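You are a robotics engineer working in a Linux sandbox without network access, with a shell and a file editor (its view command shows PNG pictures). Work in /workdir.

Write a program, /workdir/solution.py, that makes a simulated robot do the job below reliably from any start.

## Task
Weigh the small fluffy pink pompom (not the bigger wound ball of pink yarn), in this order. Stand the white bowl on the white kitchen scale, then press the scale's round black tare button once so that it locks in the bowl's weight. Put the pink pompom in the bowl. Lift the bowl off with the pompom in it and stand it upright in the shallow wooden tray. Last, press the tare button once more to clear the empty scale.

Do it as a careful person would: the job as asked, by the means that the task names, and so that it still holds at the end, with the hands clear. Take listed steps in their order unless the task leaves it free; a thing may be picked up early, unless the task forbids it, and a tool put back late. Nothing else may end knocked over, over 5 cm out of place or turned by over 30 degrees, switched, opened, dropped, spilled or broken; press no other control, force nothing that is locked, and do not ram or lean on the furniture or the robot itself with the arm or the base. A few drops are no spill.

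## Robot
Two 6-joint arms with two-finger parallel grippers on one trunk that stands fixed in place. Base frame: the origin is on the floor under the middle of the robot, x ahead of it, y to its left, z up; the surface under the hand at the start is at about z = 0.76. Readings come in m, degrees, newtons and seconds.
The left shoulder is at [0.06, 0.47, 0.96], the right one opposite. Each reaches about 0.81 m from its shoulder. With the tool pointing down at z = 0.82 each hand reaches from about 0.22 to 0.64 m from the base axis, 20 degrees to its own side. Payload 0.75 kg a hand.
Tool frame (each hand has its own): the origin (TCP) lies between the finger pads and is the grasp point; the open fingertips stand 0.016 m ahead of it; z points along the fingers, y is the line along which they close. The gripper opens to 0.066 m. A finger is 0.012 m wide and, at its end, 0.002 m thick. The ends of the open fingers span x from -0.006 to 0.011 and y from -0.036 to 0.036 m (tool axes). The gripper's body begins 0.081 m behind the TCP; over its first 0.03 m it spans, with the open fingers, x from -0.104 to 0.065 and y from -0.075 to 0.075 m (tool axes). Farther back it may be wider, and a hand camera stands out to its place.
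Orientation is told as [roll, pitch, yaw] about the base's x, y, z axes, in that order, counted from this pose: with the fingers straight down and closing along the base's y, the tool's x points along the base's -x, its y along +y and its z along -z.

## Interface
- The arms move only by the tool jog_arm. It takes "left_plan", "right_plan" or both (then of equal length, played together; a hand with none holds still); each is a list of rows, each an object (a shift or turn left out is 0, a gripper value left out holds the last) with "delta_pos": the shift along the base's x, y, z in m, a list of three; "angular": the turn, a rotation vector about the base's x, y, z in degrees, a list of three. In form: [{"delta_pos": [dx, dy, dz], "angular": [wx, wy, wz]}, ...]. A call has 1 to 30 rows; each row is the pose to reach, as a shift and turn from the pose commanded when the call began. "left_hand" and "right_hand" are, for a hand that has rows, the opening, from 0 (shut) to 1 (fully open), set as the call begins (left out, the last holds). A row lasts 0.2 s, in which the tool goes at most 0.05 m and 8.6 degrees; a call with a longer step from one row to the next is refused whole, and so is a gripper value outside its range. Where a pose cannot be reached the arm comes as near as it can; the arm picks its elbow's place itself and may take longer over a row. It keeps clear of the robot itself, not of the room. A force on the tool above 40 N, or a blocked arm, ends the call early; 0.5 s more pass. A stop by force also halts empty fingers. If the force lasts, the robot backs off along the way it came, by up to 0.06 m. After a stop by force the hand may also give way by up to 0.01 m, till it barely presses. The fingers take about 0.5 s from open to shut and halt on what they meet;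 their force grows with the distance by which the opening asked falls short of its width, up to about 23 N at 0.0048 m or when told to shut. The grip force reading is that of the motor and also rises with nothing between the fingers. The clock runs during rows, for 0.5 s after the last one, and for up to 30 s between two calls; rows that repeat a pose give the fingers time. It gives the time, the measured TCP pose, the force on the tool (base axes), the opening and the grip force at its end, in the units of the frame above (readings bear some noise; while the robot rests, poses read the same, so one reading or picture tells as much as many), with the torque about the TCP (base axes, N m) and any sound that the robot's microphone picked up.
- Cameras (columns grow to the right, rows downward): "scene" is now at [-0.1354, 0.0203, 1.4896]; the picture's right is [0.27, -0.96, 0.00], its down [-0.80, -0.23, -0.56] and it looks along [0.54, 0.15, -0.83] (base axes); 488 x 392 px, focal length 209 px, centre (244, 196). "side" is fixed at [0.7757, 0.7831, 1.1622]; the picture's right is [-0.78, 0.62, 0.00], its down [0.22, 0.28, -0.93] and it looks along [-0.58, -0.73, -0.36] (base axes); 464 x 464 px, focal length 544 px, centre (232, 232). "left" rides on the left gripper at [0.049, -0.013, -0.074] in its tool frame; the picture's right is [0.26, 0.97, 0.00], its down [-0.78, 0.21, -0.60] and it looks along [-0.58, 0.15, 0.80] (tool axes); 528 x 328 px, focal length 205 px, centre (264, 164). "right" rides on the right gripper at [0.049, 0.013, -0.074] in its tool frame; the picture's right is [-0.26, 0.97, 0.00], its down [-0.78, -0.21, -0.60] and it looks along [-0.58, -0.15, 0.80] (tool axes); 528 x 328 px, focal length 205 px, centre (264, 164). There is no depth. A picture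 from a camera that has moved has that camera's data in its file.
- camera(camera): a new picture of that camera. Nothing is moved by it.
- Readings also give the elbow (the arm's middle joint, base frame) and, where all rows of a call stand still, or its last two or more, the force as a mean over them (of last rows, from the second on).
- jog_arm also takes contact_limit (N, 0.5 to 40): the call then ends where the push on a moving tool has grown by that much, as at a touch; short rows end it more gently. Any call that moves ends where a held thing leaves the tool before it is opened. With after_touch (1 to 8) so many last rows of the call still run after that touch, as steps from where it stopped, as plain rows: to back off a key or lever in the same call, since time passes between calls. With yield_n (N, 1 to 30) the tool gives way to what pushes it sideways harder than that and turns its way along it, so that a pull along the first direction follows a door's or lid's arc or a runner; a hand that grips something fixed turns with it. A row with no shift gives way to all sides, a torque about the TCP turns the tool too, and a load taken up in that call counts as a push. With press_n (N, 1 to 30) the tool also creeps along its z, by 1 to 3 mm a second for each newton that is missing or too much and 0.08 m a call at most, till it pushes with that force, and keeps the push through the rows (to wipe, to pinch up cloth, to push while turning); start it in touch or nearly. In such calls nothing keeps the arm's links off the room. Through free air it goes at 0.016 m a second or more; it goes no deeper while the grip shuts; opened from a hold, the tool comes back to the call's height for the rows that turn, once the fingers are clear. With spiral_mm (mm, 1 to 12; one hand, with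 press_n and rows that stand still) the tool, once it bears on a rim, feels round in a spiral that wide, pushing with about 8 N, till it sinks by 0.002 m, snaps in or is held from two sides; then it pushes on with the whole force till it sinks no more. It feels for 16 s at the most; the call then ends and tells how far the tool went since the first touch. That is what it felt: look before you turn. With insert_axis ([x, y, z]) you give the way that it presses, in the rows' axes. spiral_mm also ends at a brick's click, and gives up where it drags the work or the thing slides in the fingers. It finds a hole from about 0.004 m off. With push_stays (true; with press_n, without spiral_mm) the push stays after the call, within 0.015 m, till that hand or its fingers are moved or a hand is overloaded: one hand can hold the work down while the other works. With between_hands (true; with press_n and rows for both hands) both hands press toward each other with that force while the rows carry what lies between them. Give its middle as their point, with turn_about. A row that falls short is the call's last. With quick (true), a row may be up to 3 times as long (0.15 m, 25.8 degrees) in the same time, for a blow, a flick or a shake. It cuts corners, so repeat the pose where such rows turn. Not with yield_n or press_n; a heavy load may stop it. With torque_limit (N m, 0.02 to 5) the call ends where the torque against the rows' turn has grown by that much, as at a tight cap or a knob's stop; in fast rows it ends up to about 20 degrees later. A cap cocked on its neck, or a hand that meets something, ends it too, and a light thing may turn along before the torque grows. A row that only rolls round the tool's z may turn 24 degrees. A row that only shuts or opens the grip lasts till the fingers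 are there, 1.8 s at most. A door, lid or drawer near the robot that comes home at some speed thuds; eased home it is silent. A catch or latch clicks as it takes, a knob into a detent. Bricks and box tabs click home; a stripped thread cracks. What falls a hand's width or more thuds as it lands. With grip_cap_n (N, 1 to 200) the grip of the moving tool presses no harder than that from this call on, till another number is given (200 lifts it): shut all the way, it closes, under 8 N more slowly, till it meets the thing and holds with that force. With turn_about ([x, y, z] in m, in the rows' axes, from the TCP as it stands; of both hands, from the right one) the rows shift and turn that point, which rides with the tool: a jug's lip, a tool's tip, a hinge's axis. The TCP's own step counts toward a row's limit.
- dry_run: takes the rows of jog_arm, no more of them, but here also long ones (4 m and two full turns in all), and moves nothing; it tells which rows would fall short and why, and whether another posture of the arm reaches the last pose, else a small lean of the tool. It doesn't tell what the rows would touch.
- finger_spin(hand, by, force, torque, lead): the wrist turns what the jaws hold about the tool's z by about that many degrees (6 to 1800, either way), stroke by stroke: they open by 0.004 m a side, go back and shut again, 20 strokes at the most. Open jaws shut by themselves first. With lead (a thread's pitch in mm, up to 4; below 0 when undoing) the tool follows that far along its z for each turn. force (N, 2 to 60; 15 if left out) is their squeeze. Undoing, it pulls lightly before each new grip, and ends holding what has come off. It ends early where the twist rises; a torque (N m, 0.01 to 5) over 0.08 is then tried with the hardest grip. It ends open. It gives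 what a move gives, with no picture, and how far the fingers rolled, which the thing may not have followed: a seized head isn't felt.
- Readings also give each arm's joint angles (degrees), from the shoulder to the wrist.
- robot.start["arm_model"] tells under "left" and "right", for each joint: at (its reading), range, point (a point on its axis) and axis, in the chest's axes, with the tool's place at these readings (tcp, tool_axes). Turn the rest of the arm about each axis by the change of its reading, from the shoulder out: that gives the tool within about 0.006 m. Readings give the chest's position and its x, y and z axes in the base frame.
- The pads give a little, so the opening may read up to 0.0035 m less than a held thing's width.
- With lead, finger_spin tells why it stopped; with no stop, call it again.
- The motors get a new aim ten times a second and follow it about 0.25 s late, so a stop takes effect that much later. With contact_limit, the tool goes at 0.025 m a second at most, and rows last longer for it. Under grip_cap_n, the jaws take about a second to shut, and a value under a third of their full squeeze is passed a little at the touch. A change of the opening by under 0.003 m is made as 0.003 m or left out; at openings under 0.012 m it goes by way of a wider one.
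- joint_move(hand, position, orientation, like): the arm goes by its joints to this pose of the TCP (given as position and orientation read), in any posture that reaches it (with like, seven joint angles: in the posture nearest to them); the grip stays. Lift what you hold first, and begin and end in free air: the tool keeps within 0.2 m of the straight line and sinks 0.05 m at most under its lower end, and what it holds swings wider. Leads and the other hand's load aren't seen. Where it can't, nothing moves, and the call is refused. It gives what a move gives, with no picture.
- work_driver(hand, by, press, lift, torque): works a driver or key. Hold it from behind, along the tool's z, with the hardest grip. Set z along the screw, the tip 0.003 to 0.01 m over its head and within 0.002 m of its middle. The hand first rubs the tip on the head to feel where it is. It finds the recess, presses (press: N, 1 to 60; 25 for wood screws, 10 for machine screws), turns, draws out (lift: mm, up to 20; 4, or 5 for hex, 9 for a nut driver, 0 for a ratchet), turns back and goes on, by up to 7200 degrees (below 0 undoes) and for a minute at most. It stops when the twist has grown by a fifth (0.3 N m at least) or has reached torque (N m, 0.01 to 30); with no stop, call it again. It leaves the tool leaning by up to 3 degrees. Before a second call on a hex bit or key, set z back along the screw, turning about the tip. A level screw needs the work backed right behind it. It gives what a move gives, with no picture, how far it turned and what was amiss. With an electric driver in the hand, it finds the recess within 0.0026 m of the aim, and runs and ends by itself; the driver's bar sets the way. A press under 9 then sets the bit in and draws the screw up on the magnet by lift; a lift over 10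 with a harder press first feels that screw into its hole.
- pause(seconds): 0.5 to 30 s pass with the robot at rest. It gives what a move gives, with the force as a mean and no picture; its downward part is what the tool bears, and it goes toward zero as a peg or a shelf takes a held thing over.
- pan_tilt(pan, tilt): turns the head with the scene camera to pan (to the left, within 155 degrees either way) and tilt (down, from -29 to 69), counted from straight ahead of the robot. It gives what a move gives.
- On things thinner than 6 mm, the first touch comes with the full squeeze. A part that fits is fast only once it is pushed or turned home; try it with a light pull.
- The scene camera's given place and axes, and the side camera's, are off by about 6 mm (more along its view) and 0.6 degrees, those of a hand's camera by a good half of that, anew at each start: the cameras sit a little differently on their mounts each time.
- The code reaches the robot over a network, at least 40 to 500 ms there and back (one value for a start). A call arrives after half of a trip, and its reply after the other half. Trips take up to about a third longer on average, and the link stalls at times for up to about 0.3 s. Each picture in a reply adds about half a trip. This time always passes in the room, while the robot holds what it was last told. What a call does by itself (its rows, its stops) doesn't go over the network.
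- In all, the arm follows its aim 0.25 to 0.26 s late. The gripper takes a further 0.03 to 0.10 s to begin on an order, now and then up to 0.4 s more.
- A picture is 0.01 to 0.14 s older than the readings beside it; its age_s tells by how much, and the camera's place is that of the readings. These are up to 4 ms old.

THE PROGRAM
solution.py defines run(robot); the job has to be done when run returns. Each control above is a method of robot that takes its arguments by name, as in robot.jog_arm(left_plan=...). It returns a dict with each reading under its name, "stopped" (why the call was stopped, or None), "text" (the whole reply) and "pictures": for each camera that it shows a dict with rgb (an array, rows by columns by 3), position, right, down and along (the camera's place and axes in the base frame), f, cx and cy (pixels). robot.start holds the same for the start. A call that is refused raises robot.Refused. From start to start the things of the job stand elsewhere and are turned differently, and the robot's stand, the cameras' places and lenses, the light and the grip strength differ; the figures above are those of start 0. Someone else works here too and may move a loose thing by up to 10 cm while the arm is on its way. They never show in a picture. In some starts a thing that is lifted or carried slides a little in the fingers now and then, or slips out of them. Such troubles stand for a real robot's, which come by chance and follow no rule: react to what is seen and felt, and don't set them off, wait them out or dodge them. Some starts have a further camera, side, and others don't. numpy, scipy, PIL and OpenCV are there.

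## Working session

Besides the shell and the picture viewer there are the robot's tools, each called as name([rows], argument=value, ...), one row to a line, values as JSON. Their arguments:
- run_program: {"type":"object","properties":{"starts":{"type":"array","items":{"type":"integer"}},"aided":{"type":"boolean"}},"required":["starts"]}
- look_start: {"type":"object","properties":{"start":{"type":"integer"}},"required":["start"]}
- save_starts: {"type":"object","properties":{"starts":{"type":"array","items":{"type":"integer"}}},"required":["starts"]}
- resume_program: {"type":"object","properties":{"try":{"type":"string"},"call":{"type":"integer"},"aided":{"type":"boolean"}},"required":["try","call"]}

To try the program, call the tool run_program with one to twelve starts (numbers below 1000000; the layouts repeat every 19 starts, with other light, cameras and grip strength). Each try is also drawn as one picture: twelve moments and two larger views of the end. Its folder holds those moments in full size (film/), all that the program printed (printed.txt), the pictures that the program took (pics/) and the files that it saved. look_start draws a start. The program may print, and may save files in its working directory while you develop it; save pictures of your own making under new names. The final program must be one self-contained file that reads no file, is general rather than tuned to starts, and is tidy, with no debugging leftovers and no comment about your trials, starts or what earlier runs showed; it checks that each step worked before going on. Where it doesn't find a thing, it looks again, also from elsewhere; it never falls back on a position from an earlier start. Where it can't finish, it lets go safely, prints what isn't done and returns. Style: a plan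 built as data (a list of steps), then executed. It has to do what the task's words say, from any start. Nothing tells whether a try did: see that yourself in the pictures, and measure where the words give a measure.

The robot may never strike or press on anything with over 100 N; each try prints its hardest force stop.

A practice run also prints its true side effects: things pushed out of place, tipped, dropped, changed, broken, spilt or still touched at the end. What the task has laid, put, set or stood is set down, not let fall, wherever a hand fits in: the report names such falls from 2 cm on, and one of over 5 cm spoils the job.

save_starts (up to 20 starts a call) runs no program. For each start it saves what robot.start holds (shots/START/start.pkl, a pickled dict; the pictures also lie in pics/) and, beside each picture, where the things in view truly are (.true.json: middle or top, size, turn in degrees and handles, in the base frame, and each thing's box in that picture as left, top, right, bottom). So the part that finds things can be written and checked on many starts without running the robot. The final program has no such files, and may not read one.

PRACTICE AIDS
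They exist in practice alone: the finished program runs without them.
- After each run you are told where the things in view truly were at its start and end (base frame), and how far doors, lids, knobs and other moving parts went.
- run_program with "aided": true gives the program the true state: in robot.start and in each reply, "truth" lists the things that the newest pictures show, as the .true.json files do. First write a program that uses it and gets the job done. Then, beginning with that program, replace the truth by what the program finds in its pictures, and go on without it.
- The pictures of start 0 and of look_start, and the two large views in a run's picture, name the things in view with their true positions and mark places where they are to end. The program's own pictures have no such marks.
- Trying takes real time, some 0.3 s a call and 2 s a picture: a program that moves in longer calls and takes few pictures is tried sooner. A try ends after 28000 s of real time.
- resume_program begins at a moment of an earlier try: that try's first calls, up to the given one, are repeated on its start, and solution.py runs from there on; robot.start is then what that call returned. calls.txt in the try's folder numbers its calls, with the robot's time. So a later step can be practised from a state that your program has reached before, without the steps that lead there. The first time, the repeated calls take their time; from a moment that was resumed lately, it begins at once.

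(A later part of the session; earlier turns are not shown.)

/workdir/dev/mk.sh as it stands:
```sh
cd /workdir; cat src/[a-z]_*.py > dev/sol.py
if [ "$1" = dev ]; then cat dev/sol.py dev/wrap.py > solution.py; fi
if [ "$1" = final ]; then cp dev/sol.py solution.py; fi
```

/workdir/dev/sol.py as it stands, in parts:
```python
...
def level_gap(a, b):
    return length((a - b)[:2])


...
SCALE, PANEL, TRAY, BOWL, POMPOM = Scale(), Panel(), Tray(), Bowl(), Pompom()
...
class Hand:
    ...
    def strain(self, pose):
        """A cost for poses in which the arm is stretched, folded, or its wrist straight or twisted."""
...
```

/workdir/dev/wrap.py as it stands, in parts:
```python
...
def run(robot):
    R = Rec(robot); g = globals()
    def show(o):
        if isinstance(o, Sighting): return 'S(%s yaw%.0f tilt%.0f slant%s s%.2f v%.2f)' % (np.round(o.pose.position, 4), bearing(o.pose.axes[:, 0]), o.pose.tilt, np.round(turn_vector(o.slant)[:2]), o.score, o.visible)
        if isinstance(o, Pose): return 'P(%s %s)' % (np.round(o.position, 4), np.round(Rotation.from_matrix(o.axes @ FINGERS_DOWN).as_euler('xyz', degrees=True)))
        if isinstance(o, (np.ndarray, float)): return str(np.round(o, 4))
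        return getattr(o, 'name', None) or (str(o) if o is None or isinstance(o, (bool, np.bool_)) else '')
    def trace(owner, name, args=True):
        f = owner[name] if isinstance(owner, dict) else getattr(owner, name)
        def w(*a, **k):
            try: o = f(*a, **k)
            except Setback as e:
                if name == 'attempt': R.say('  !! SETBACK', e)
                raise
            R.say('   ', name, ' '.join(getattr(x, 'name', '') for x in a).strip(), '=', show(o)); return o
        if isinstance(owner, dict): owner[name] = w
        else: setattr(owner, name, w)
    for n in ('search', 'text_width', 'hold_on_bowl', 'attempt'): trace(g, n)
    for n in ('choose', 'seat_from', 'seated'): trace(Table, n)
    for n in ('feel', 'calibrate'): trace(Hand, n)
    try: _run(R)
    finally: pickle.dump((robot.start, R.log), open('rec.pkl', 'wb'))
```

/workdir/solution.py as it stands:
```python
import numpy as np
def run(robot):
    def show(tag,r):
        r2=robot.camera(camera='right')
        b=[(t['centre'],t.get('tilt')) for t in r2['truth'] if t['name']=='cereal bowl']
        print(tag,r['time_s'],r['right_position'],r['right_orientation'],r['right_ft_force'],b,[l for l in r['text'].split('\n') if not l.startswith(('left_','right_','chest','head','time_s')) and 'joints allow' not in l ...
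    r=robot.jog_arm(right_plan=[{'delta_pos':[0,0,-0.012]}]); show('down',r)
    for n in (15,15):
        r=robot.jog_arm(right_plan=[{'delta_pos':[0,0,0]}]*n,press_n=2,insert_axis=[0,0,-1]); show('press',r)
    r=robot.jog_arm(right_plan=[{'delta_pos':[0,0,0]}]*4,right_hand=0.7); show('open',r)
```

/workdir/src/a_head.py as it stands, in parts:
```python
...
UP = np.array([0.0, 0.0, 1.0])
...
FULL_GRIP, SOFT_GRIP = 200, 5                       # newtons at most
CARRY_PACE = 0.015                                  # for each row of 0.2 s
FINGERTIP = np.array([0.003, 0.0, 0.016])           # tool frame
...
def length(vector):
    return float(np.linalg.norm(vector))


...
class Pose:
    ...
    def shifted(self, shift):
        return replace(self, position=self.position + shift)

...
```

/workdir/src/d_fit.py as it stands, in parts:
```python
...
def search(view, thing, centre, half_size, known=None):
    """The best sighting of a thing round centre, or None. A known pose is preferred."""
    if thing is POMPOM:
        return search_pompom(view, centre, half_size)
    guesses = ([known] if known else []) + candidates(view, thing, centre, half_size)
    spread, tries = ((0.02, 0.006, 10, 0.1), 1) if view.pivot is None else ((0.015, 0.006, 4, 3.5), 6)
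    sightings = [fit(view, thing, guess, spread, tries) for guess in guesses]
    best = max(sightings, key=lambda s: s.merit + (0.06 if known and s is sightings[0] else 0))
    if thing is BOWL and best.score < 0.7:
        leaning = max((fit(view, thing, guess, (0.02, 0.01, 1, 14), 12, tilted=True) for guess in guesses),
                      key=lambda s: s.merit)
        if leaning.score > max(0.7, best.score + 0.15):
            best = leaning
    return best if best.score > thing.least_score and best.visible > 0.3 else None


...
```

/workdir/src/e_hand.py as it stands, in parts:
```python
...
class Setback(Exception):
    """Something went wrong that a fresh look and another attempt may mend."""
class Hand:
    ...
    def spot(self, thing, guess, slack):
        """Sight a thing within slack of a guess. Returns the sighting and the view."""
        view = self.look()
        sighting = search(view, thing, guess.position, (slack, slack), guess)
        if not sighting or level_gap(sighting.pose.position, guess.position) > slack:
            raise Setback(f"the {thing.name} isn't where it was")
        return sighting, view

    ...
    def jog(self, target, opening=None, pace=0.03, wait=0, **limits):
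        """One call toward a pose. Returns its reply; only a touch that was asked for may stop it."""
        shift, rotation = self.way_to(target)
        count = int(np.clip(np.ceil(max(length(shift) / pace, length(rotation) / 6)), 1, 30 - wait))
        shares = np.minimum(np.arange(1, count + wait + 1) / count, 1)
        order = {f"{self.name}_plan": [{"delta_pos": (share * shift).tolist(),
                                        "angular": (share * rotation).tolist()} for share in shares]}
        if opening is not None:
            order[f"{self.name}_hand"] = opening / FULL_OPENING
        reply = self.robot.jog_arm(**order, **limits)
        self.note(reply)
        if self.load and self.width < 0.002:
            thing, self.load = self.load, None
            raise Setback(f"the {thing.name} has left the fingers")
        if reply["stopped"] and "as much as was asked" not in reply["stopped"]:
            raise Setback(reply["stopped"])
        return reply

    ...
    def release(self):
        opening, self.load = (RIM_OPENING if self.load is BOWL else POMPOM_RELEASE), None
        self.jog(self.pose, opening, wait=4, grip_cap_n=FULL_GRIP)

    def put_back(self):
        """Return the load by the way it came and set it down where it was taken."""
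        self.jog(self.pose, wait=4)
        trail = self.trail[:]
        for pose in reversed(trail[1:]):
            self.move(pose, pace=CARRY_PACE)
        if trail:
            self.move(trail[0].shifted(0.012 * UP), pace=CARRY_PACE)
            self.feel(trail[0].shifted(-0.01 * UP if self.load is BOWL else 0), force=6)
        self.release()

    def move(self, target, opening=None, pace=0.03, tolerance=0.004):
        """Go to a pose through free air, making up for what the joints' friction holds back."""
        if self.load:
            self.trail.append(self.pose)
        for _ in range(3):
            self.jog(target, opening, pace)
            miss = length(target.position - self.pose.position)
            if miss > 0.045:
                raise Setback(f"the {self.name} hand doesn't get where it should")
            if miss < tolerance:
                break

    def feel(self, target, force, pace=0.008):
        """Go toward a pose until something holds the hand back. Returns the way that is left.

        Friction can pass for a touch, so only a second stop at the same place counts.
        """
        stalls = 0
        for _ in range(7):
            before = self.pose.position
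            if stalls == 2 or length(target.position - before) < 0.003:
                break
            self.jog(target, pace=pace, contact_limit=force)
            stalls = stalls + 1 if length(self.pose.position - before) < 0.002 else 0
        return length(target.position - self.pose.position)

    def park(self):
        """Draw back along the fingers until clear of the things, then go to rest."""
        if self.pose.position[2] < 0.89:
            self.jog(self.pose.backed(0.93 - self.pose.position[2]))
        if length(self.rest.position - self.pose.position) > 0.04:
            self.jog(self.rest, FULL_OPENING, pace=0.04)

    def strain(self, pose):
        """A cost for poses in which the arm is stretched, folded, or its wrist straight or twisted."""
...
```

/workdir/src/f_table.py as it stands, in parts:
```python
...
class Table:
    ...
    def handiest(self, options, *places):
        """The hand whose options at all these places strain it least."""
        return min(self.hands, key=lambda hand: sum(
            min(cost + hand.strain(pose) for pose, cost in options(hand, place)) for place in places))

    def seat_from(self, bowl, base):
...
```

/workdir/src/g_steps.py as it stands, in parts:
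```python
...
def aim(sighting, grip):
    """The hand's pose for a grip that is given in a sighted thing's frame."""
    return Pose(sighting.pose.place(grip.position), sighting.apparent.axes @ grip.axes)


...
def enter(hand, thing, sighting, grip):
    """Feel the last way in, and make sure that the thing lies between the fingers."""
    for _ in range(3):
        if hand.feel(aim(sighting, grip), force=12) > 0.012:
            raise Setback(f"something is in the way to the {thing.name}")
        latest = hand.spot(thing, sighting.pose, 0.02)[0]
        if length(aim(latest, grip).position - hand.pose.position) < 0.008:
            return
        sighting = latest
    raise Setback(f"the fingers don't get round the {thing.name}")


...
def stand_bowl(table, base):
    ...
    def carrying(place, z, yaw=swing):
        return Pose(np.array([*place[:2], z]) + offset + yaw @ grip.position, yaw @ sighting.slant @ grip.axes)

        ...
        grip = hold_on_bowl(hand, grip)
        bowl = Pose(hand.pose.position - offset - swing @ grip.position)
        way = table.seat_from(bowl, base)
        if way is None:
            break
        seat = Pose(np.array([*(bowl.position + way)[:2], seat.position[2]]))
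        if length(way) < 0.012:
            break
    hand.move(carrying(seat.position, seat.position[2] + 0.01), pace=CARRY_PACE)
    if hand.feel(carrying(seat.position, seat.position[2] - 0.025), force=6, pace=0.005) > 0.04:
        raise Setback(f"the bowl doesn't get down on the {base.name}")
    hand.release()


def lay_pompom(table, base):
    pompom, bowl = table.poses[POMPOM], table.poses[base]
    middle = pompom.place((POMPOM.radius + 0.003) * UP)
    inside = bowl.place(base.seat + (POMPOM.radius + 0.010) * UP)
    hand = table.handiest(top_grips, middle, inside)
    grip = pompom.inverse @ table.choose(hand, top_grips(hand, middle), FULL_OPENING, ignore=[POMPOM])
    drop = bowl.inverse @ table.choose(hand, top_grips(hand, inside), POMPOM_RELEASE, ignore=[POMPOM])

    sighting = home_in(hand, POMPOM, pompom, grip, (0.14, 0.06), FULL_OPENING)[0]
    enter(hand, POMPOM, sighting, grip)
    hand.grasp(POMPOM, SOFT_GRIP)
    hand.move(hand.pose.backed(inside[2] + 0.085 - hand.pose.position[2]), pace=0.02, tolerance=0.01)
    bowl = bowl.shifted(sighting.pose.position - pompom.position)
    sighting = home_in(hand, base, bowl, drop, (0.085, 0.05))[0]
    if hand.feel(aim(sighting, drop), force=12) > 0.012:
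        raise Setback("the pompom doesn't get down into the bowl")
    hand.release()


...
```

```bash
cd /workdir && python3 - <<'E'
import re
def sub(f,a,b):
    s=open(f).read(); assert s.count(a)==1,(f,a,s.count(a)); open(f,'w').write(s.replace(a,b))
sub('src/d_fit.py','best.visible > 0.3 else','best.visible > (0.3 if view.pivot is None else 0.2) else')
s=open('src/e_hand.py').read()
a=s.index('    def put_back'); b=s.index('    def park')
s=s[:a]+'''    def move(self, target, opening=None, pace=0.03, tolerance=0.004):
        """Go to a pose, making up for what the joints' friction holds back. Returns the miss."""
        if self.load:
            self.trail.append(self.pose)
        made_up = 0.0
        for _ in range(3):
            self.jog(target, opening, pace)
            miss = length(target.position - self.pose.position)
            made_up += miss
            if miss > 0.045:
                raise Setback(f"the {self.name} hand doesn't get where it should")
            if miss < tolerance or made_up > 0.04:
                break
        return miss

    def lower(self, target):
        """Bring the load down to about this pose; the bowl goes on until it bears. Returns the miss."""
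        if self.load is not BOWL:
            return self.move(target, pace=SLOW_PACE)
        self.move(target.shifted(0.008 * UP), pace=SLOW_PACE, tolerance=0.006)
        self.jog(self.pose, wait=20, press_n=4, insert_axis=[0, 0, -1])
        return length(target.position - self.pose.position)

    def put_back(self):
        """Return the load by the way it came and set it down where it was taken."""
        self.jog(self.pose, wait=4)
        trail = self.trail[:]
        for pose in reversed(trail[1:]):
            self.move(pose, pace=CARRY_PACE, tolerance=0.01)
        if trail:
            self.lower(trail[0])
        self.release()

'''+s[b:]
s=s.replace('''        """One call toward a pose. Returns its reply; only a touch that was asked for may stop it."""''','''        """One call toward a pose. Returns its reply; only a touch that was asked for may stop it."""''')
open('src/e_hand.py','w').write(s)
sub('src/a_head.py','CARRY_PACE = 0.015                                  # for each row of 0.2 s','CARRY_PACE, SLOW_PACE = 0.015, 0.008                # for each row of 0.2 s')
sub('src/g_steps.py','''    """Feel the last way in, and make sure that the thing lies between the fingers."""
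    for _ in range(3):
        if hand.feel(aim(sighting, grip), force=12) > 0.012:
            raise Setback(f"something is in the way to the {thing.name}")
        latest = hand.spot(thing, sighting.pose, 0.02)[0]
        if length(aim(latest, grip).position - hand.pose.position) < 0.008:
            return
        sighting = latest
''','''    """Go the last way in, and make sure that the thing lies between the fingers."""
    target = aim(sighting, grip)
    for _ in range(3):
        if hand.move(target, pace=SLOW_PACE) > 0.014:
            raise Setback(f"something is in the way to the {thing.name}")
        sighting = hand.spot(thing, sighting.pose, 0.02)[0]
        target = replace(target, position=aim(sighting, grip).position)
        if length(target.position - hand.pose.position) < 0.009:
            return
''')
sub('src/g_steps.py','''    hand.move(carrying(seat.position, seat.position[2] + 0.01), pace=CARRY_PACE)
    if hand.feel(carrying(seat.position, seat.position[2] - 0.025), force=6, pace=0.005) > 0.04:
''','''    if hand.lower(carrying(seat.position, seat.position[2])) > 0.025:
''')
sub('src/g_steps.py','if hand.feel(aim(sighting, drop), force=12) > 0.012:','if hand.lower(aim(sighting, drop)) > 0.014:')
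sub('src/g_steps.py','(POMPOM.radius + 0.010) * UP','(POMPOM.radius + 0.007) * UP')
sub('dev/wrap.py',"('feel', 'calibrate')","('lower', 'calibrate')")
E
cat dev/e_choose.py; bash dev/mk.sh; cd dev && python3 e_choose.py
```

```text
from lib import *
from sol import *
import time
class Fake:
    def __init__(s,d): s.start=d
    def dry_run(s,**k): return {'text':'ok'}
def desc(h,p,T,op,ign):
    e=Rotation.from_matrix(p.axes@FINGERS_DOWN).as_euler('xyz',degrees=True)
    sw=np.concatenate([p.backed(b).place(gripper_points(op)) for b in(0,.03)])
    return f"{h.name[0]} yaw{e[2]:4.0f} lean{angle_between(p.axes[:,2],-UP):2.0f} st{h.strain(p):.1f} cl{T.clearance(sw,ign)*1000:3.0f}"
for s in range(19):
    d,tt=load(s); t=time.time(); T=Table(Fake(d)); t0=time.time()-t
    P=lambda n,yaw=0:Pose(np.array([*tt[n]['centre'][:2],.76]),turn(yaw*UP))
    T.poses={SCALE:P('kitchen scale'),TRAY:P('wooden tray',tt['wooden tray']['yaw']),BOWL:P('cereal bowl'),POMPOM:P('pompom')}
    line=[f'{s:2d}']; seat=Pose(T.poses[SCALE].place(SCALE.seat)); tray=Pose(T.poses[TRAY].place(TRAY.seat))
    h=T.handiest(rim_grips,T.poses[BOWL],seat)
    for b in(T.poses[BOWL],seat): line.append(desc(h,T.choose(h,rim_grips(h,b),RIM_OPENING,[BOWL]),T,RIM_OPENING,[BOWL]))
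    T.poses[BOWL]=seat; b=T.poses[SCALE].place(SCALE.button); h=T.handiest(top_grips,b)
    line.append(desc(h,T.choose(h,top_grips(h,b),0,[SCALE]),T,0,[SCALE]))
    m=T.poses[POMPOM].place(.023*UP); i=seat.place(.036*UP); h=T.handiest(top_grips,m,i)
    for p,op in((m,.066),(i,.053)): line.append(desc(h,T.choose(h,top_grips(h,p),op,[POMPOM]),T,op,[POMPOM]))
    h=T.handiest(rim_grips,seat,tray)
    for b in(seat,tray): line.append(desc(h,T.choose(h,rim_grips(h,b),RIM_OPENING,[BOWL,POMPOM]),T,RIM_OPENING,[BOWL,POMPOM]))
    print(' | '.join(line),'%.1f'%(time.time()-t))
 0 | l yaw  20 lean19 st0.4 cl 66 | l yaw  23 lean19 st0.1 cl 28 | r yaw  15 lean 8 st0.0 cl 24 | l yaw -60 lean 0 st0.0 cl 20 | l yaw -45 lean 8 st0.0 cl 17 | l yaw  23 lean19 st0.1 cl 28 | l yaw  22 lean19 st0.1 cl 23 0.7
 1 | r yaw -15 lean19 st0.0 cl183 | r yaw -17 lean19 st0.1 cl 28 | r yaw  15 lean 8 st0.0 cl 24 | l yaw -45 lean 0 st0.0 cl 20 | l yaw -45 lean 8 st0.0 cl 17 | l yaw  23 lean19 st0.1 cl 28 | l yaw  51 lean19 st1.1 cl 20 0.7
 2 | r yaw -10 lean19 st0.0 cl237 | r yaw -20 lean19 st0.1 cl 28 | r yaw  15 lean 8 st0.0 cl 24 | l yaw -45 lean 0 st0.0 cl 20 | l yaw -45 lean14 st0.5 cl 13 | l yaw  20 lean19 st0.1 cl 28 | l yaw  16 lean19 st0.1 cl 23 0.5
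 3 | r yaw -20 lean19 st0.1 cl197 | r yaw -20 lean19 st0.1 cl 28 | r yaw  15 lean 8 st0.0 cl 24 | l yaw -45 lean 0 st0.0 cl 20 | l yaw -45 lean14 st0.5 cl 13 | l yaw  20 lean19 st0.1 cl 28 | l yaw  39 lean19 st0.8 cl 26 0.7
 4 | r yaw  -7 lean19 st0.1 cl174 | r yaw -17 lean19 st0.1 cl 28 | r yaw  15 lean 8 st0.0 cl 24 | l yaw -45 lean 0 st0.0 cl 20 | l yaw -45 lean 8 st0.0 cl 17 | l yaw  23 lean19 st0.1 cl 28 | l yaw  12 lean19 st0.0 cl 21 0.5
 5 | r yaw   5 lean19 st0.0 cl178 | r yaw -20 lean19 st0.1 cl 28 | r yaw  15 lean 8 st0.0 cl 24 | l yaw -45 lean 0 st0.0 cl 20 | l yaw -45 lean14 st0.5 cl 13 | l yaw  20 lean19 st0.1 cl 28 | l yaw  49 lean19 st1.6 cl 26 0.7
 6 | r yaw -20 lean19 st0.1 cl196 | r yaw -20 lean19 st0.1 cl 28 | r yaw  15 lean 8 st0.0 cl 24 | l yaw -60 lean 0 st0.0 cl 20 | l yaw -45 lean14 st0.5 cl 13 | l yaw  20 lean19 st0.1 cl 28 | l yaw  45 lean19 st1.6 cl 26 0.6
 7 | r yaw  -1 lean19 st0.0 cl182 | r yaw -20 lean19 st0.1 cl 28 | r yaw  15 lean 8 st0.0 cl 24 | l yaw -45 lean 0 st0.0 cl 20 | l yaw -45 lean14 st0.5 cl 13 | l yaw  20 lean19 st0.1 cl 28 | l yaw -45 lean19 st0.0 cl 23 0.7
 8 | r yaw -10 lean19 st0.1 cl263 | r yaw -20 lean19 st0.1 cl 28 | r yaw  15 lean 8 st0.0 cl 24 | l yaw -45 lean 0 st0.0 cl 20 | l yaw -45 lean14 st0.5 cl 13 | l yaw  20 lean19 st0.1 cl 28 | l yaw  21 lean19 st0.0 cl 23 0.6
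 9 | r yaw   0 lean19 st0.1 cl223 | r yaw -20 lean19 st0.1 cl 28 | r yaw  15 lean 8 st0.0 cl 24 | l yaw   0 lean 8 st0.0 cl 15 | l yaw -45 lean14 st0.5 cl 13 | l yaw  20 lean19 st0.1 cl 28 | l yaw  -1 lean19 st0.0 cl 23 0.7
10 | r yaw  -8 lean19 st0.0 cl216 | r yaw -20 lean19 st0.1 cl 28 | r yaw  15 lean 8 st0.0 cl 24 | l yaw -45 lean 0 st0.0 cl 20 | l yaw -45 lean14 st0.5 cl 13 | l yaw  20 lean19 st0.1 cl 28 | l yaw  13 lean19 st0.1 cl 23 0.5
11 | r yaw -18 lean19 st0.0 cl184 | r yaw -20 lean19 st0.1 cl 28 | r yaw  15 lean 8 st0.0 cl 24 | l yaw -45 lean 0 st0.0 cl 20 | l yaw -45 lean14 st0.5 cl 13 | l yaw  20 lean19 st0.1 cl 28 | l yaw  46 lean19 st1.5 cl 21 0.7
12 | r yaw -13 lean19 st0.0 cl140 | r yaw -20 lean19 st0.1 cl 28 | r yaw  15 lean 8 st0.0 cl 24 | l yaw -45 lean 0 st0.0 cl 20 | l yaw -45 lean14 st0.5 cl 13 | l yaw  20 lean19 st0.1 cl 28 | l yaw  30 lean19 st0.1 cl 23 0.5
13 | r yaw   4 lean19 st0.0 cl193 | r yaw -17 lean19 st0.1 cl 28 | r yaw  15 lean 8 st0.0 cl 24 | l yaw -45 lean 0 st0.0 cl 20 | l yaw -45 lean 8 st0.0 cl 17 | l yaw  23 lean19 st0.1 cl 28 | l yaw  34 lean19 st0.1 cl 22 0.7
14 | r yaw -16 lean19 st0.0 cl277 | r yaw -20 lean19 st0.1 cl 28 | r yaw  15 lean 8 st0.0 cl 24 | l yaw -45 lean 0 st0.0 cl 20 | l yaw -45 lean14 st0.5 cl 13 | l yaw  20 lean19 st0.1 cl 28 | l yaw  22 lean19 st0.1 cl 26 0.6
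15 | r yaw  -0 lean19 st0.0 cl176 | r yaw -20 lean19 st0.1 cl 28 | r yaw  15 lean 8 st0.0 cl 24 | l yaw -45 lean 0 st0.0 cl 20 | l yaw -45 lean14 st0.5 cl 13 | l yaw  20 lean19 st0.1 cl 28 | l yaw  41 lean19 st1.1 cl 12 0.7
16 | r yaw  -1 lean19 st0.0 cl198 | r yaw -20 lean19 st0.1 cl 28 | r yaw  15 lean 8 st0.0 cl 24 | l yaw -30 lean 8 st0.0 cl 17 | l yaw -45 lean14 st0.5 cl 13 | l yaw  20 lean19 st0.1 cl 28 | l yaw  -2 lean19 st0.1 cl 23 0.6
17 | r yaw   0 lean19 st0.0 cl167 | r yaw -20 lean19 st0.1 cl 28 | r yaw  15 lean 8 st0.0 cl 24 | l yaw -45 lean 0 st0.0 cl 20 | l yaw -45 lean14 st0.5 cl 13 | l yaw  20 lean19 st0.1 cl 28 | l yaw  13 lean19 st0.1 cl 23 0.7
18 | r yaw   3 lean19 st0.0 cl189 | r yaw -17 lean19 st0.1 cl 28 | r yaw  15 lean 8 st0.0 cl 24 | l yaw -45 lean 0 st0.0 cl 20 | l yaw -45 lean 8 st0.0 cl 17 | l yaw  23 lean19 st0.1 cl 28 | l yaw  34 lean19 st0.1 cl 24 0.6
```

```bash
cd /workdir && python3 - <<'E'
def sub(f,a,b):
    s=open(f).read(); assert s.count(a)==1,(f,a,s.count(a)); open(f,'w').write(s.replace(a,b))
sub('src/f_table.py','''        """The hand whose options at all these places strain it least."""
        return min(self.hands, key=lambda hand: sum(
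            min(cost + hand.strain(pose) for pose, cost in options(hand, place)) for place in places))
''','''        """The hand whose options at all these places are nearest and strain it least."""
        def effort(hand, place):
            return min(cost + hand.strain(pose) + 2 * level_gap(pose.position, hand.shoulder)
                       for pose, cost in options(hand, place))

        return min(self.hands, key=lambda hand: sum(effort(hand, place) for place in places))
''')
E
bash dev/mk.sh dev; cd dev && python3 e_choose.py | awk -F'|' '{print substr($1,1,5) substr($2,1,3) substr($3,1,3) substr($4,1,3) substr($5,1,3) substr($6,1,3) substr($7,1,3) substr($8,1,3)}'
```

```text
 0  r  r  r  l  l  l  l 
 1  r  r  r  l  l  l  l 
 2  r  r  r  l  l  l  l 
 3  r  r  r  l  l  l  l 
 4  r  r  r  l  l  l  l 
 5  r  r  r  l  l  l  l 
 6  r  r  r  l  l  l  l 
 7  r  r  r  l  l  l  l 
 8  r  r  r  l  l  l  l 
 9  r  r  r  l  l  l  l 
10  r  r  r  l  l  l  l 
11  r  r  r  l  l  l  l 
12  r  r  r  l  l  l  l 
13  r  r  r  l  l  l  l 
14  r  r  r  l  l  l  l 
15  r  r  r  l  l  l  l 
16  r  r  r  l  l  l  l 
17  r  r  r  l  l  l  l 
18  r  r  r  l  l  l  l 
```

run_program(starts=[2,0,11], aided=true)

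```text
start 2: the program ran to its end; ended at 176 s after 124 calls; force stops 0; side effects: none; picture: runs/008_start2/film.png
truly, at the start (base frame, m): cereal bowl middle [0.385, -0.282, 0.794], turned 103.0 degrees; kitchen scale pan top [0.448, 0.0, 0.778], turned -90.0 degrees; kitchen scale tare button middle [0.344, -0.055, 0.779], slid to -0.0 (shut 0.0, open 0.002); pompom middle [0.424, 0.147, 0.78]; bowl top [0.385, -0.282, 0.768], turned 103.0 degrees; wooden tray top [0.343, 0.344, 0.763], turned -84.0 degrees; kitchen scale middle [0.43, 0.0, 0.769], turned -90.0 degrees; pompom tie middle [0.479, 0.147, 0.764]; wooden tray middle [0.343, 0.344, 0.775], turned -84.0 degrees; cream second upper arch middle [0.589, 0.21, 0.781], turned to 168.0 degrees (shut 0.0, open 180.0); cream second lower arch middle [0.589, 0.21, 0.772], turned to 168.0 degrees (shut 0.0, open 180.0); pompom middle [0.659, 0.148, 0.786]; pompom hanging loop middle [0.675, 0.099, 0.765]; pompom maker half middle [0.672, 0.214, 0.785], turned 1.0 degrees; pompom maker middle [0.672, 0.214, 0.768], turned 1.0 degrees
truly, at the end (base frame, m): cereal bowl middle [0.348, 0.344, 0.798], turned 97.0 degrees; kitchen scale pan top [0.448, 0.0, 0.778], turned -90.0 degrees; kitchen scale tare button middle [0.344, -0.055, 0.779], slid to -0.0 (shut 0.0, open 0.002); pompom middle [0.352, 0.336, 0.792]; bowl top [0.348, 0.344, 0.772], turned 97.0 degrees; wooden tray top [0.343, 0.344, 0.763], turned -84.0 degrees; pompom tie middle [0.384, 0.352, 0.791]; wooden tray middle [0.343, 0.344, 0.775], turned -84.0 degrees; pompom maker half middle [0.55, 0.51, 0.785], turned -78.0 degrees; red first upper arch middle [0.544, 0.505, 0.782], turned to 0.0 degrees (shut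 0.0, open 180.0); index card middle [0.525, -0.405, 0.761], turned -87.0 degrees; red first lower arch middle [0.544, 0.505, 0.771], turned to 0.0 degrees (shut 0.0, open 180.0); red second upper arch middle [0.556, 0.515, 0.782], turned to -0.0 degrees (shut 0.0, open 180.0); red second lower arch middle [0.556, 0.515, 0.771], turned to -0.0 degrees (shut 0.0, open 180.0); pompom maker middle [0.55, 0.51, 0.768], turned -78.0 degrees; ink pad middle [0.565, -0.55, 0.768], turned -90.0 degrees
truly, parts that move: kitchen scale tare button slides from 0 (shut) to 2 (open) mm: -0 at the start, -0 to 2 on the way, -0 at the end; cream second upper arch turns from 0 (shut) to 180 (open) degrees: 168 at the start, 168 to 168 on the way, 168 at the end; cream second lower arch turns from 0 (shut) to 180 (open) degrees: 168 at the start, 168 to 168 on the way, 168 at the end; red first upper arch turns from 0 (shut) to 180 (open) degrees: 0 at the start, 0 to 0 on the way, 0 at the end; red first lower arch turns from 0 (shut) to 180 (open) degrees: 0 at the start, 0 to 0 on the way, 0 at the end; red second upper arch turns from 0 (shut) to 180 (open) degrees: -0 at the start, -0 to -0 on the way, -0 at the end; yarn winder spindle turns from 0 (shut) to 360 (open) degrees: 0 at the start, 0 to 0 on the way, 0 at the end; red second lower arch turns from 0 (shut) to 180 (open) degrees: -0 at the start, -0 to -0 on the way, -0 at the end
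Done: stand the bowl on the scale.
Done: tare the scale with the bowl on it.
Done: put the pompom in the bowl.
Done: stand the bowl in the tray.
Done: clear the empty scale.

start 0: the program ran to its end; ended at 190 s after 132 calls; force stops 0; side effects: none; picture: runs/008_start0/film.png
truly, at the start (base frame, m): cereal bowl middle [0.302, -0.178, 0.794], turned -94.0 degrees; kitchen scale pan top [0.448, 0.05, 0.778], turned -90.0 degrees; kitchen scale tare button middle [0.344, -0.005, 0.779], slid to -0.0 (shut 0.0, open 0.002); pompom middle [0.424, 0.197, 0.78]; bowl top [0.302, -0.178, 0.768], turned -94.0 degrees; wooden tray top [0.369, 0.368, 0.763], turned 101.0 degrees; kitchen scale middle [0.43, 0.05, 0.769], turned -90.0 degrees; pompom tie middle [0.479, 0.197, 0.764]; wooden tray middle [0.369, 0.368, 0.775], turned 101.0 degrees
truly, at the end (base frame, m): cereal bowl middle [0.374, 0.37, 0.798], turned -116.0 degrees; kitchen scale pan top [0.448, 0.05, 0.778], turned -90.0 degrees; kitchen scale tare button middle [0.344, -0.005, 0.779], slid to -0.0 (shut 0.0, open 0.002); pompom middle [0.38, 0.364, 0.792]; bowl top [0.374, 0.37, 0.772], turned -116.0 degrees; wooden tray top [0.369, 0.368, 0.763], turned 101.0 degrees; pompom tie middle [0.377, 0.395, 0.781]; wooden tray middle [0.369, 0.368, 0.775], turned 101.0 degrees; index card middle [0.525, -0.355, 0.761], turned -87.0 degrees; ink pad middle [0.565, -0.5, 0.768], turned -90.0 degrees; pompom maker half middle [0.55, 0.56, 0.785], turned -78.0 degrees; red first upper arch middle [0.544, 0.555, 0.782], turned to 0.0 degrees (shut 0.0, open 180.0); red first lower arch middle [0.544, 0.555, 0.771], turned to 0.0 degrees (shut 0.0, open 180.0); cream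 second upper arch middle [0.589, 0.26, 0.781], turned to 168.0 degrees (shut 0.0, open 180.0); rubber stamp middle [0.63, -0.395, 0.798], turned -84.0 degrees; cream second lower arch middle [0.589, 0.26, 0.772], turned to 168.0 degrees (shut 0.0, open 180.0)
truly, parts that move: kitchen scale tare button slides from 0 (shut) to 2 (open) mm: -0 at the start, -0 to 2 on the way, -0 at the end; red first upper arch turns from 0 (shut) to 180 (open) degrees: 0 at the start, 0 to 0 on the way, 0 at the end; red first lower arch turns from 0 (shut) to 180 (open) degrees: 0 at the start, 0 to 0 on the way, 0 at the end; cream second upper arch turns from 0 (shut) to 180 (open) degrees: 168 at the start, 168 to 168 on the way, 168 at the end; cream second lower arch turns from 0 (shut) to 180 (open) degrees: 168 at the start, 168 to 168 on the way, 168 at the end; orange first upper arch turns from 0 (shut) to 180 (open) degrees: 0 at the start, 0 to 0 on the way, 0 at the end; orange first lower arch turns from 0 (shut) to 180 (open) degrees: 0 at the start, 0 to 0 on the way, 0 at the end; red second upper arch turns from 0 (shut) to 180 (open) degrees: -0 at the start, -0 to -0 on the way, -0 at the end
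Done: stand the bowl on the scale.
Done: tare the scale with the bowl on it.
Done: put the pompom in the bowl.
Done: stand the bowl in the tray.
Done: clear the empty scale.

start 11: the program ran to its end; ended at 177 s after 133 calls; force stops 0; side effects: none; picture: runs/008_start11/film.png
truly, at the start (base frame, m): cereal bowl middle [0.443, -0.231, 0.794], turned -17.0 degrees; kitchen scale pan top [0.448, 0.0, 0.778], turned -90.0 degrees; kitchen scale tare button middle [0.344, -0.055, 0.779], slid to -0.0 (shut 0.0, open 0.002); pompom middle [0.424, 0.147, 0.78]; bowl top [0.443, -0.231, 0.768], turned -17.0 degrees; wooden tray top [0.398, 0.32, 0.763], turned 166.0 degrees; kitchen scale middle [0.43, 0.0, 0.769], turned -90.0 degrees; pompom tie middle [0.479, 0.147, 0.764]; wooden tray middle [0.398, 0.32, 0.775], turned 166.0 degrees; cream second upper arch middle [0.589, 0.21, 0.781], turned to 168.0 degrees (shut 0.0, open 180.0); cream second lower arch middle [0.589, 0.21, 0.772], turned to 168.0 degrees (shut 0.0, open 180.0); pompom middle [0.659, 0.148, 0.786]; pompom maker half middle [0.672, 0.214, 0.785], turned 1.0 degrees; pompom hanging loop middle [0.675, 0.099, 0.765]; pompom maker middle [0.672, 0.214, 0.768], turned 1.0 degrees; index card middle [0.525, -0.405, 0.761], turned -87.0 degrees
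truly, at the end (base frame, m): cereal bowl middle [0.403, 0.317, 0.798], turned 5.0 degrees; kitchen scale pan top [0.448, 0.0, 0.778], turned -90.0 degrees; kitchen scale tare button middle [0.344, -0.055, 0.779], slid to -0.0 (shut 0.0, open 0.002); pompom middle [0.41, 0.314, 0.792]; bowl top [0.403, 0.317, 0.772], turned 5.0 degrees; wooden tray top [0.398, 0.32, 0.763], turned 166.0 degrees; pompom tie middle [0.418, 0.341, 0.783]; wooden tray middle [0.398, 0.32, 0.775], turned 166.0 degrees; pompom maker half middle [0.55, 0.51, 0.785], turned -78.0 degrees; red first upper arch middle [0.544, 0.505, 0.782], turned to 0.0 degrees (shut 0.0, open 180.0); red first lower arch middle [0.544, 0.505, 0.771], turned to 0.0 degrees (shut 0.0, open 180.0); index card middle [0.525, -0.405, 0.761], turned -87.0 degrees; ink pad middle [0.565, -0.55, 0.768], turned -90.0 degrees; orange first upper arch middle [0.549, 0.654, 0.781], turned to 0.0 degrees (shut 0.0, open 180.0); rubber stamp middle [0.63, -0.445, 0.798], turned -84.0 degrees; pompom maker half middle [0.565, 0.655, 0.785], turned -98.0 degrees
truly, parts that move: kitchen scale tare button slides from 0 (shut) to 2 (open) mm: -0 at the start, -0 to 2 on the way, -0 at the end; cream second upper arch turns from 0 (shut) to 180 (open) degrees: 168 at the start, 168 to 168 on the way, 168 at the end; cream second lower arch turns from 0 (shut) to 180 (open) degrees: 168 at the start, 168 to 168 on the way, 168 at the end; red first upper arch turns from 0 (shut) to 180 (open) degrees: 0 at the start, 0 to 0 on the way, 0 at the end; red first lower arch turns from 0 (shut) to 180 (open) degrees: 0 at the start, 0 to 0 on the way, 0 at the end; orange first upper arch turns from 0 (shut) to 180 (open) degrees: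 0 at the start, 0 to 0 on the way, 0 at the end; yarn winder spindle turns from 0 (shut) to 360 (open) degrees: 0 at the start, 0 to 0 on the way, 0 at the end; cream first upper arch turns from 0 (shut) to 180 (open) degrees: 172 at the start, 172 to 172 on the way, 172 at the end
Done: stand the bowl on the scale.
Done: tare the scale with the bowl on it.
Done: put the pompom in the bowl.
Done: stand the bowl in the tray.
Done: clear the empty scale.
```

```bash
cd /workdir && for s in 2 0 11; do echo == $s; grep -B4 -A3 "press_n" runs/008_start$s/trace.txt | grep -v search | cut -c1-190; done; grep "PIC" runs/008_start2/trace.txt | cut -c1-110 | head -8
```

```text
== 2
    seat_from scale = [ 0.0025 -0.0064 -0.    ]
27 t34 r d [  3  -6 -10] [ 1 -2  0] {} -> [0.4363, -0.0707, 0.8338] F [8.9, 8.5, -4.2] w 0.0091 [42 36 83 18 44 50] 
28 t39 r d [0 0 0] [0 0 0] {'press_n': 4, 'insert_axis': [0, 0, -1]} -> [0.4403, -0.0678, 0.8292] F [-2.7, -3.0, 8.6] w 0.0091 [42 37 84 20 41 48] 
    lower right = 0.0058
29 t41 r d [0 0 0] [0 0 0] {'right_hand': 0.6969696969696969, 'grip_cap_n': 200} -> [0.4403, -0.0676, 0.8279] F [-0.1, 1.3, 7.0] w 0.0462 [42 37 84 20 41 48] 
30 t43 r d [-10 -40  93] [0 0 0] {} -> [0.4291, -0.107, 0.9019] F [13.0, 11.9, -4.8] w 0.0462 [39 25 89 18 50 48] 
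--
    seat_from tray = [ 0.007   0.0057 -0.    ]
103 t142 l d [  7   6 -37] [-1  1  0] {} -> [0.3311, 0.4114, 0.8226] F [1.6, -1.1, 4.7] w 0.0093 [  0   4 140  30  36  -8] 
104 t147 l d [0 0 0] [0 0 0] {'press_n': 4, 'insert_axis': [0, 0, -1]} -> [0.3326, 0.4122, 0.8127] F [0.7, 0.5, 7.2] w 0.0093 [  0   6 140  33  33 -11] 
    lower left = 0.0029
105 t150 l d [0 0 0] [0 0 0] {'left_hand': 0.6969696969696969, 'grip_cap_n': 200} -> [0.3328, 0.4122, 0.8127] F [2.8, 0.4, 2.0] w 0.0462 [  0   6 140  33  33 -11] 
106 t152 l d [-10  35 112] [0 0 0] {} -> [0.318, 0.4445, 0.9125] F [1.6, -0.9, -9.4] w 0.0462 [ -8 -12 134  21  58  -2] 
== 0
    seat_from scale = [ 0.0056  0.001  -0.    ]
31 t38 r d [ 6  1 -5] [ 0 -8  0] {} -> [0.4284, -0.0135, 0.8282] F [14.1, 14.8, -6.1] w 0.0088 [48 42 75 14 43 56] 
32 t43 r d [0 0 0] [0 0 0] {'press_n': 4, 'insert_axis': [0, 0, -1]} -> [0.433, -0.0087, 0.8261] F [2.1, 1.8, 6.9] w 0.0088 [48 42 76 15 39 55] 
    lower right = 0.0055
33 t45 r d [0 0 0] [0 0 0] {'right_hand': 0.6969696969696969, 'grip_cap_n': 200} -> [0.4326, -0.0094, 0.8246] F [2.6, 1.7, 4.7] w 0.0457 [48 42 76 15 39 55] 
34 t47 r d [-16 -43  95] [0 0 0] {} -> [0.4145, -0.0503, 0.9007] F [12.6, 14.3, -4.7] w 0.0457 [46 28 84 14 46 55] 
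--
    seat_from tray = [ 0.0109 -0.0015 -0.    ]
109 t151 l d [ 11  -2 -38] [-1  0  0] {} -> [0.3376, 0.4321, 0.8174] F [-2.4, -0.4, 4.7] w 0.0094 [ -6   4 143  41  30 -17] 
110 t156 l d [0 0 0] [0 0 0] {'press_n': 4, 'insert_axis': [0, 0, -1]} -> [0.3406, 0.4321, 0.8138] F [0.4, 1.5, 7.0] w 0.0094 [ -6   5 143  43  29 -19] 
    lower left = 0.0045
111 t159 l d [0 0 0] [0 0 0] {'left_hand': 0.6969696969696969, 'grip_cap_n': 200} -> [0.3405, 0.4323, 0.8137] F [-3.7, -0.3, -0.5] w 0.0462 [ -6   5 143  43  29 -19] 
112 t161 l d [-23  36 108] [0 0 0] {} -> [0.3141, 0.4663, 0.9119] F [0.6, -1.7, -11.7] w 0.0462 [-15 -15 139  26  54  -6] 
== 11
    seat_from scale = [ 0.0042  0.002  -0.    ]
27 t32 r d [  4   2 -15] [ 2 -1  0] {} -> [0.4332, -0.0615, 0.8392] F [1.7, 2.9, 3.5] w 0.0088 [43 34 88 20 36 48] 
28 t33 r d [-1 -4 -5] [0 0 0] {} -> [0.4327, -0.0661, 0.8342] F [0.7, 0.5, 2.6] w 0.0088 [43 34 88 21 36 46] 
29 t38 r d [0 0 0] [0 0 0] {'press_n': 4, 'insert_axis': [0, 0, -1]} -> [0.4342, -0.066, 0.8283] F [1.0, 0.1, 7.8] w 0.0087 [43 35 89 22 34 46] 
    lower right = 0.0029
30 t40 r d [0 0 0] [0 0 0] {'right_hand': 0.6969696969696969, 'grip_cap_n': 200} -> [0.4341, -0.0661, 0.8283] F [1.6, 0.8, 0.0] w 0.0458 [43 35 89 22 34 46] 
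31 t42 r d [-15 -43  91] [0 0 0] {} -> [0.4197, -0.1066, 0.9009] F [12.7, 12.5, -4.0] w 0.0458 [40 22 94 19 44 47] 
--
    seat_from tray = [ 0.0023 -0.0022 -0.    ]
109 t141 l d [  2  -2 -38] [-1  0  0] {} -> [0.3565, 0.3754, 0.8218] F [2.3, -0.4, 4.9] w 0.0087 [  7   4 142  46  23  13] 
110 t146 l d [0 0 0] [0 0 0] {'press_n': 4, 'insert_axis': [0, 0, -1]} -> [0.358, 0.3755, 0.8144] F [3.3, -1.6, -0.5] w 0.0088 [  7   6 142  51  22   8] 
    lower left = 0.0054
111 t148 l d [0 0 0] [0 0 0] {'left_hand': 0.6969696969696969, 'grip_cap_n': 200} -> [0.3568, 0.3765, 0.8139] F [1.4, -1.3, -0.1] w 0.0458 [  7   6 142  50  22   8] 
112 t150 l d [-29  37 106] [0 0 0] {} -> [0.3225, 0.4134, 0.9111] F [0.7, -0.2, -10.1] w 0.0458 [ -2 -17 141  27  46  28] 
4 PIC scene [('cere', [0.385, -0.282, 0.794], 0), ('pomp', [0.424, 0.147, 0.78], None), ('wood', [0.343, 0.344
9 PIC right [('cere', [0.385, -0.282, 0.794], 0), ('pomp', [0.424, 0.147, 0.78], None), ('wood', [0.343, 0.344
13 PIC right [('cere', [0.385, -0.282, 0.794], 0), ('pomp', [0.424, 0.147, 0.78], None), ('wood', [0.343, 0.34
15 PIC right [('cere', [0.385, -0.282, 0.794], 0), ('pomp', [0.424, 0.147, 0.78], None), ('wood', [0.343, 0.34
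19 PIC right [('cere', [0.381, -0.282, 0.834], 3), ('pomp', [0.424, 0.147, 0.78], None), ('wood', [0.343, 0.34
25 PIC right [('cere', [0.449, 0.006, 0.828], 0), ('pomp', [0.424, 0.147, 0.78], None), ('wood', [0.343, 0.344
26 PIC scene [('cere', [0.449, 0.006, 0.828], 0), ('pomp', [0.424, 0.147, 0.78], None), ('wood', [0.343, 0.344
33 PIC scene [('cere', [0.455, 0.007, 0.812], 0), ('pomp', [0.424, 0.147, 0.78], None), ('wood', [0.343, 0.344
```

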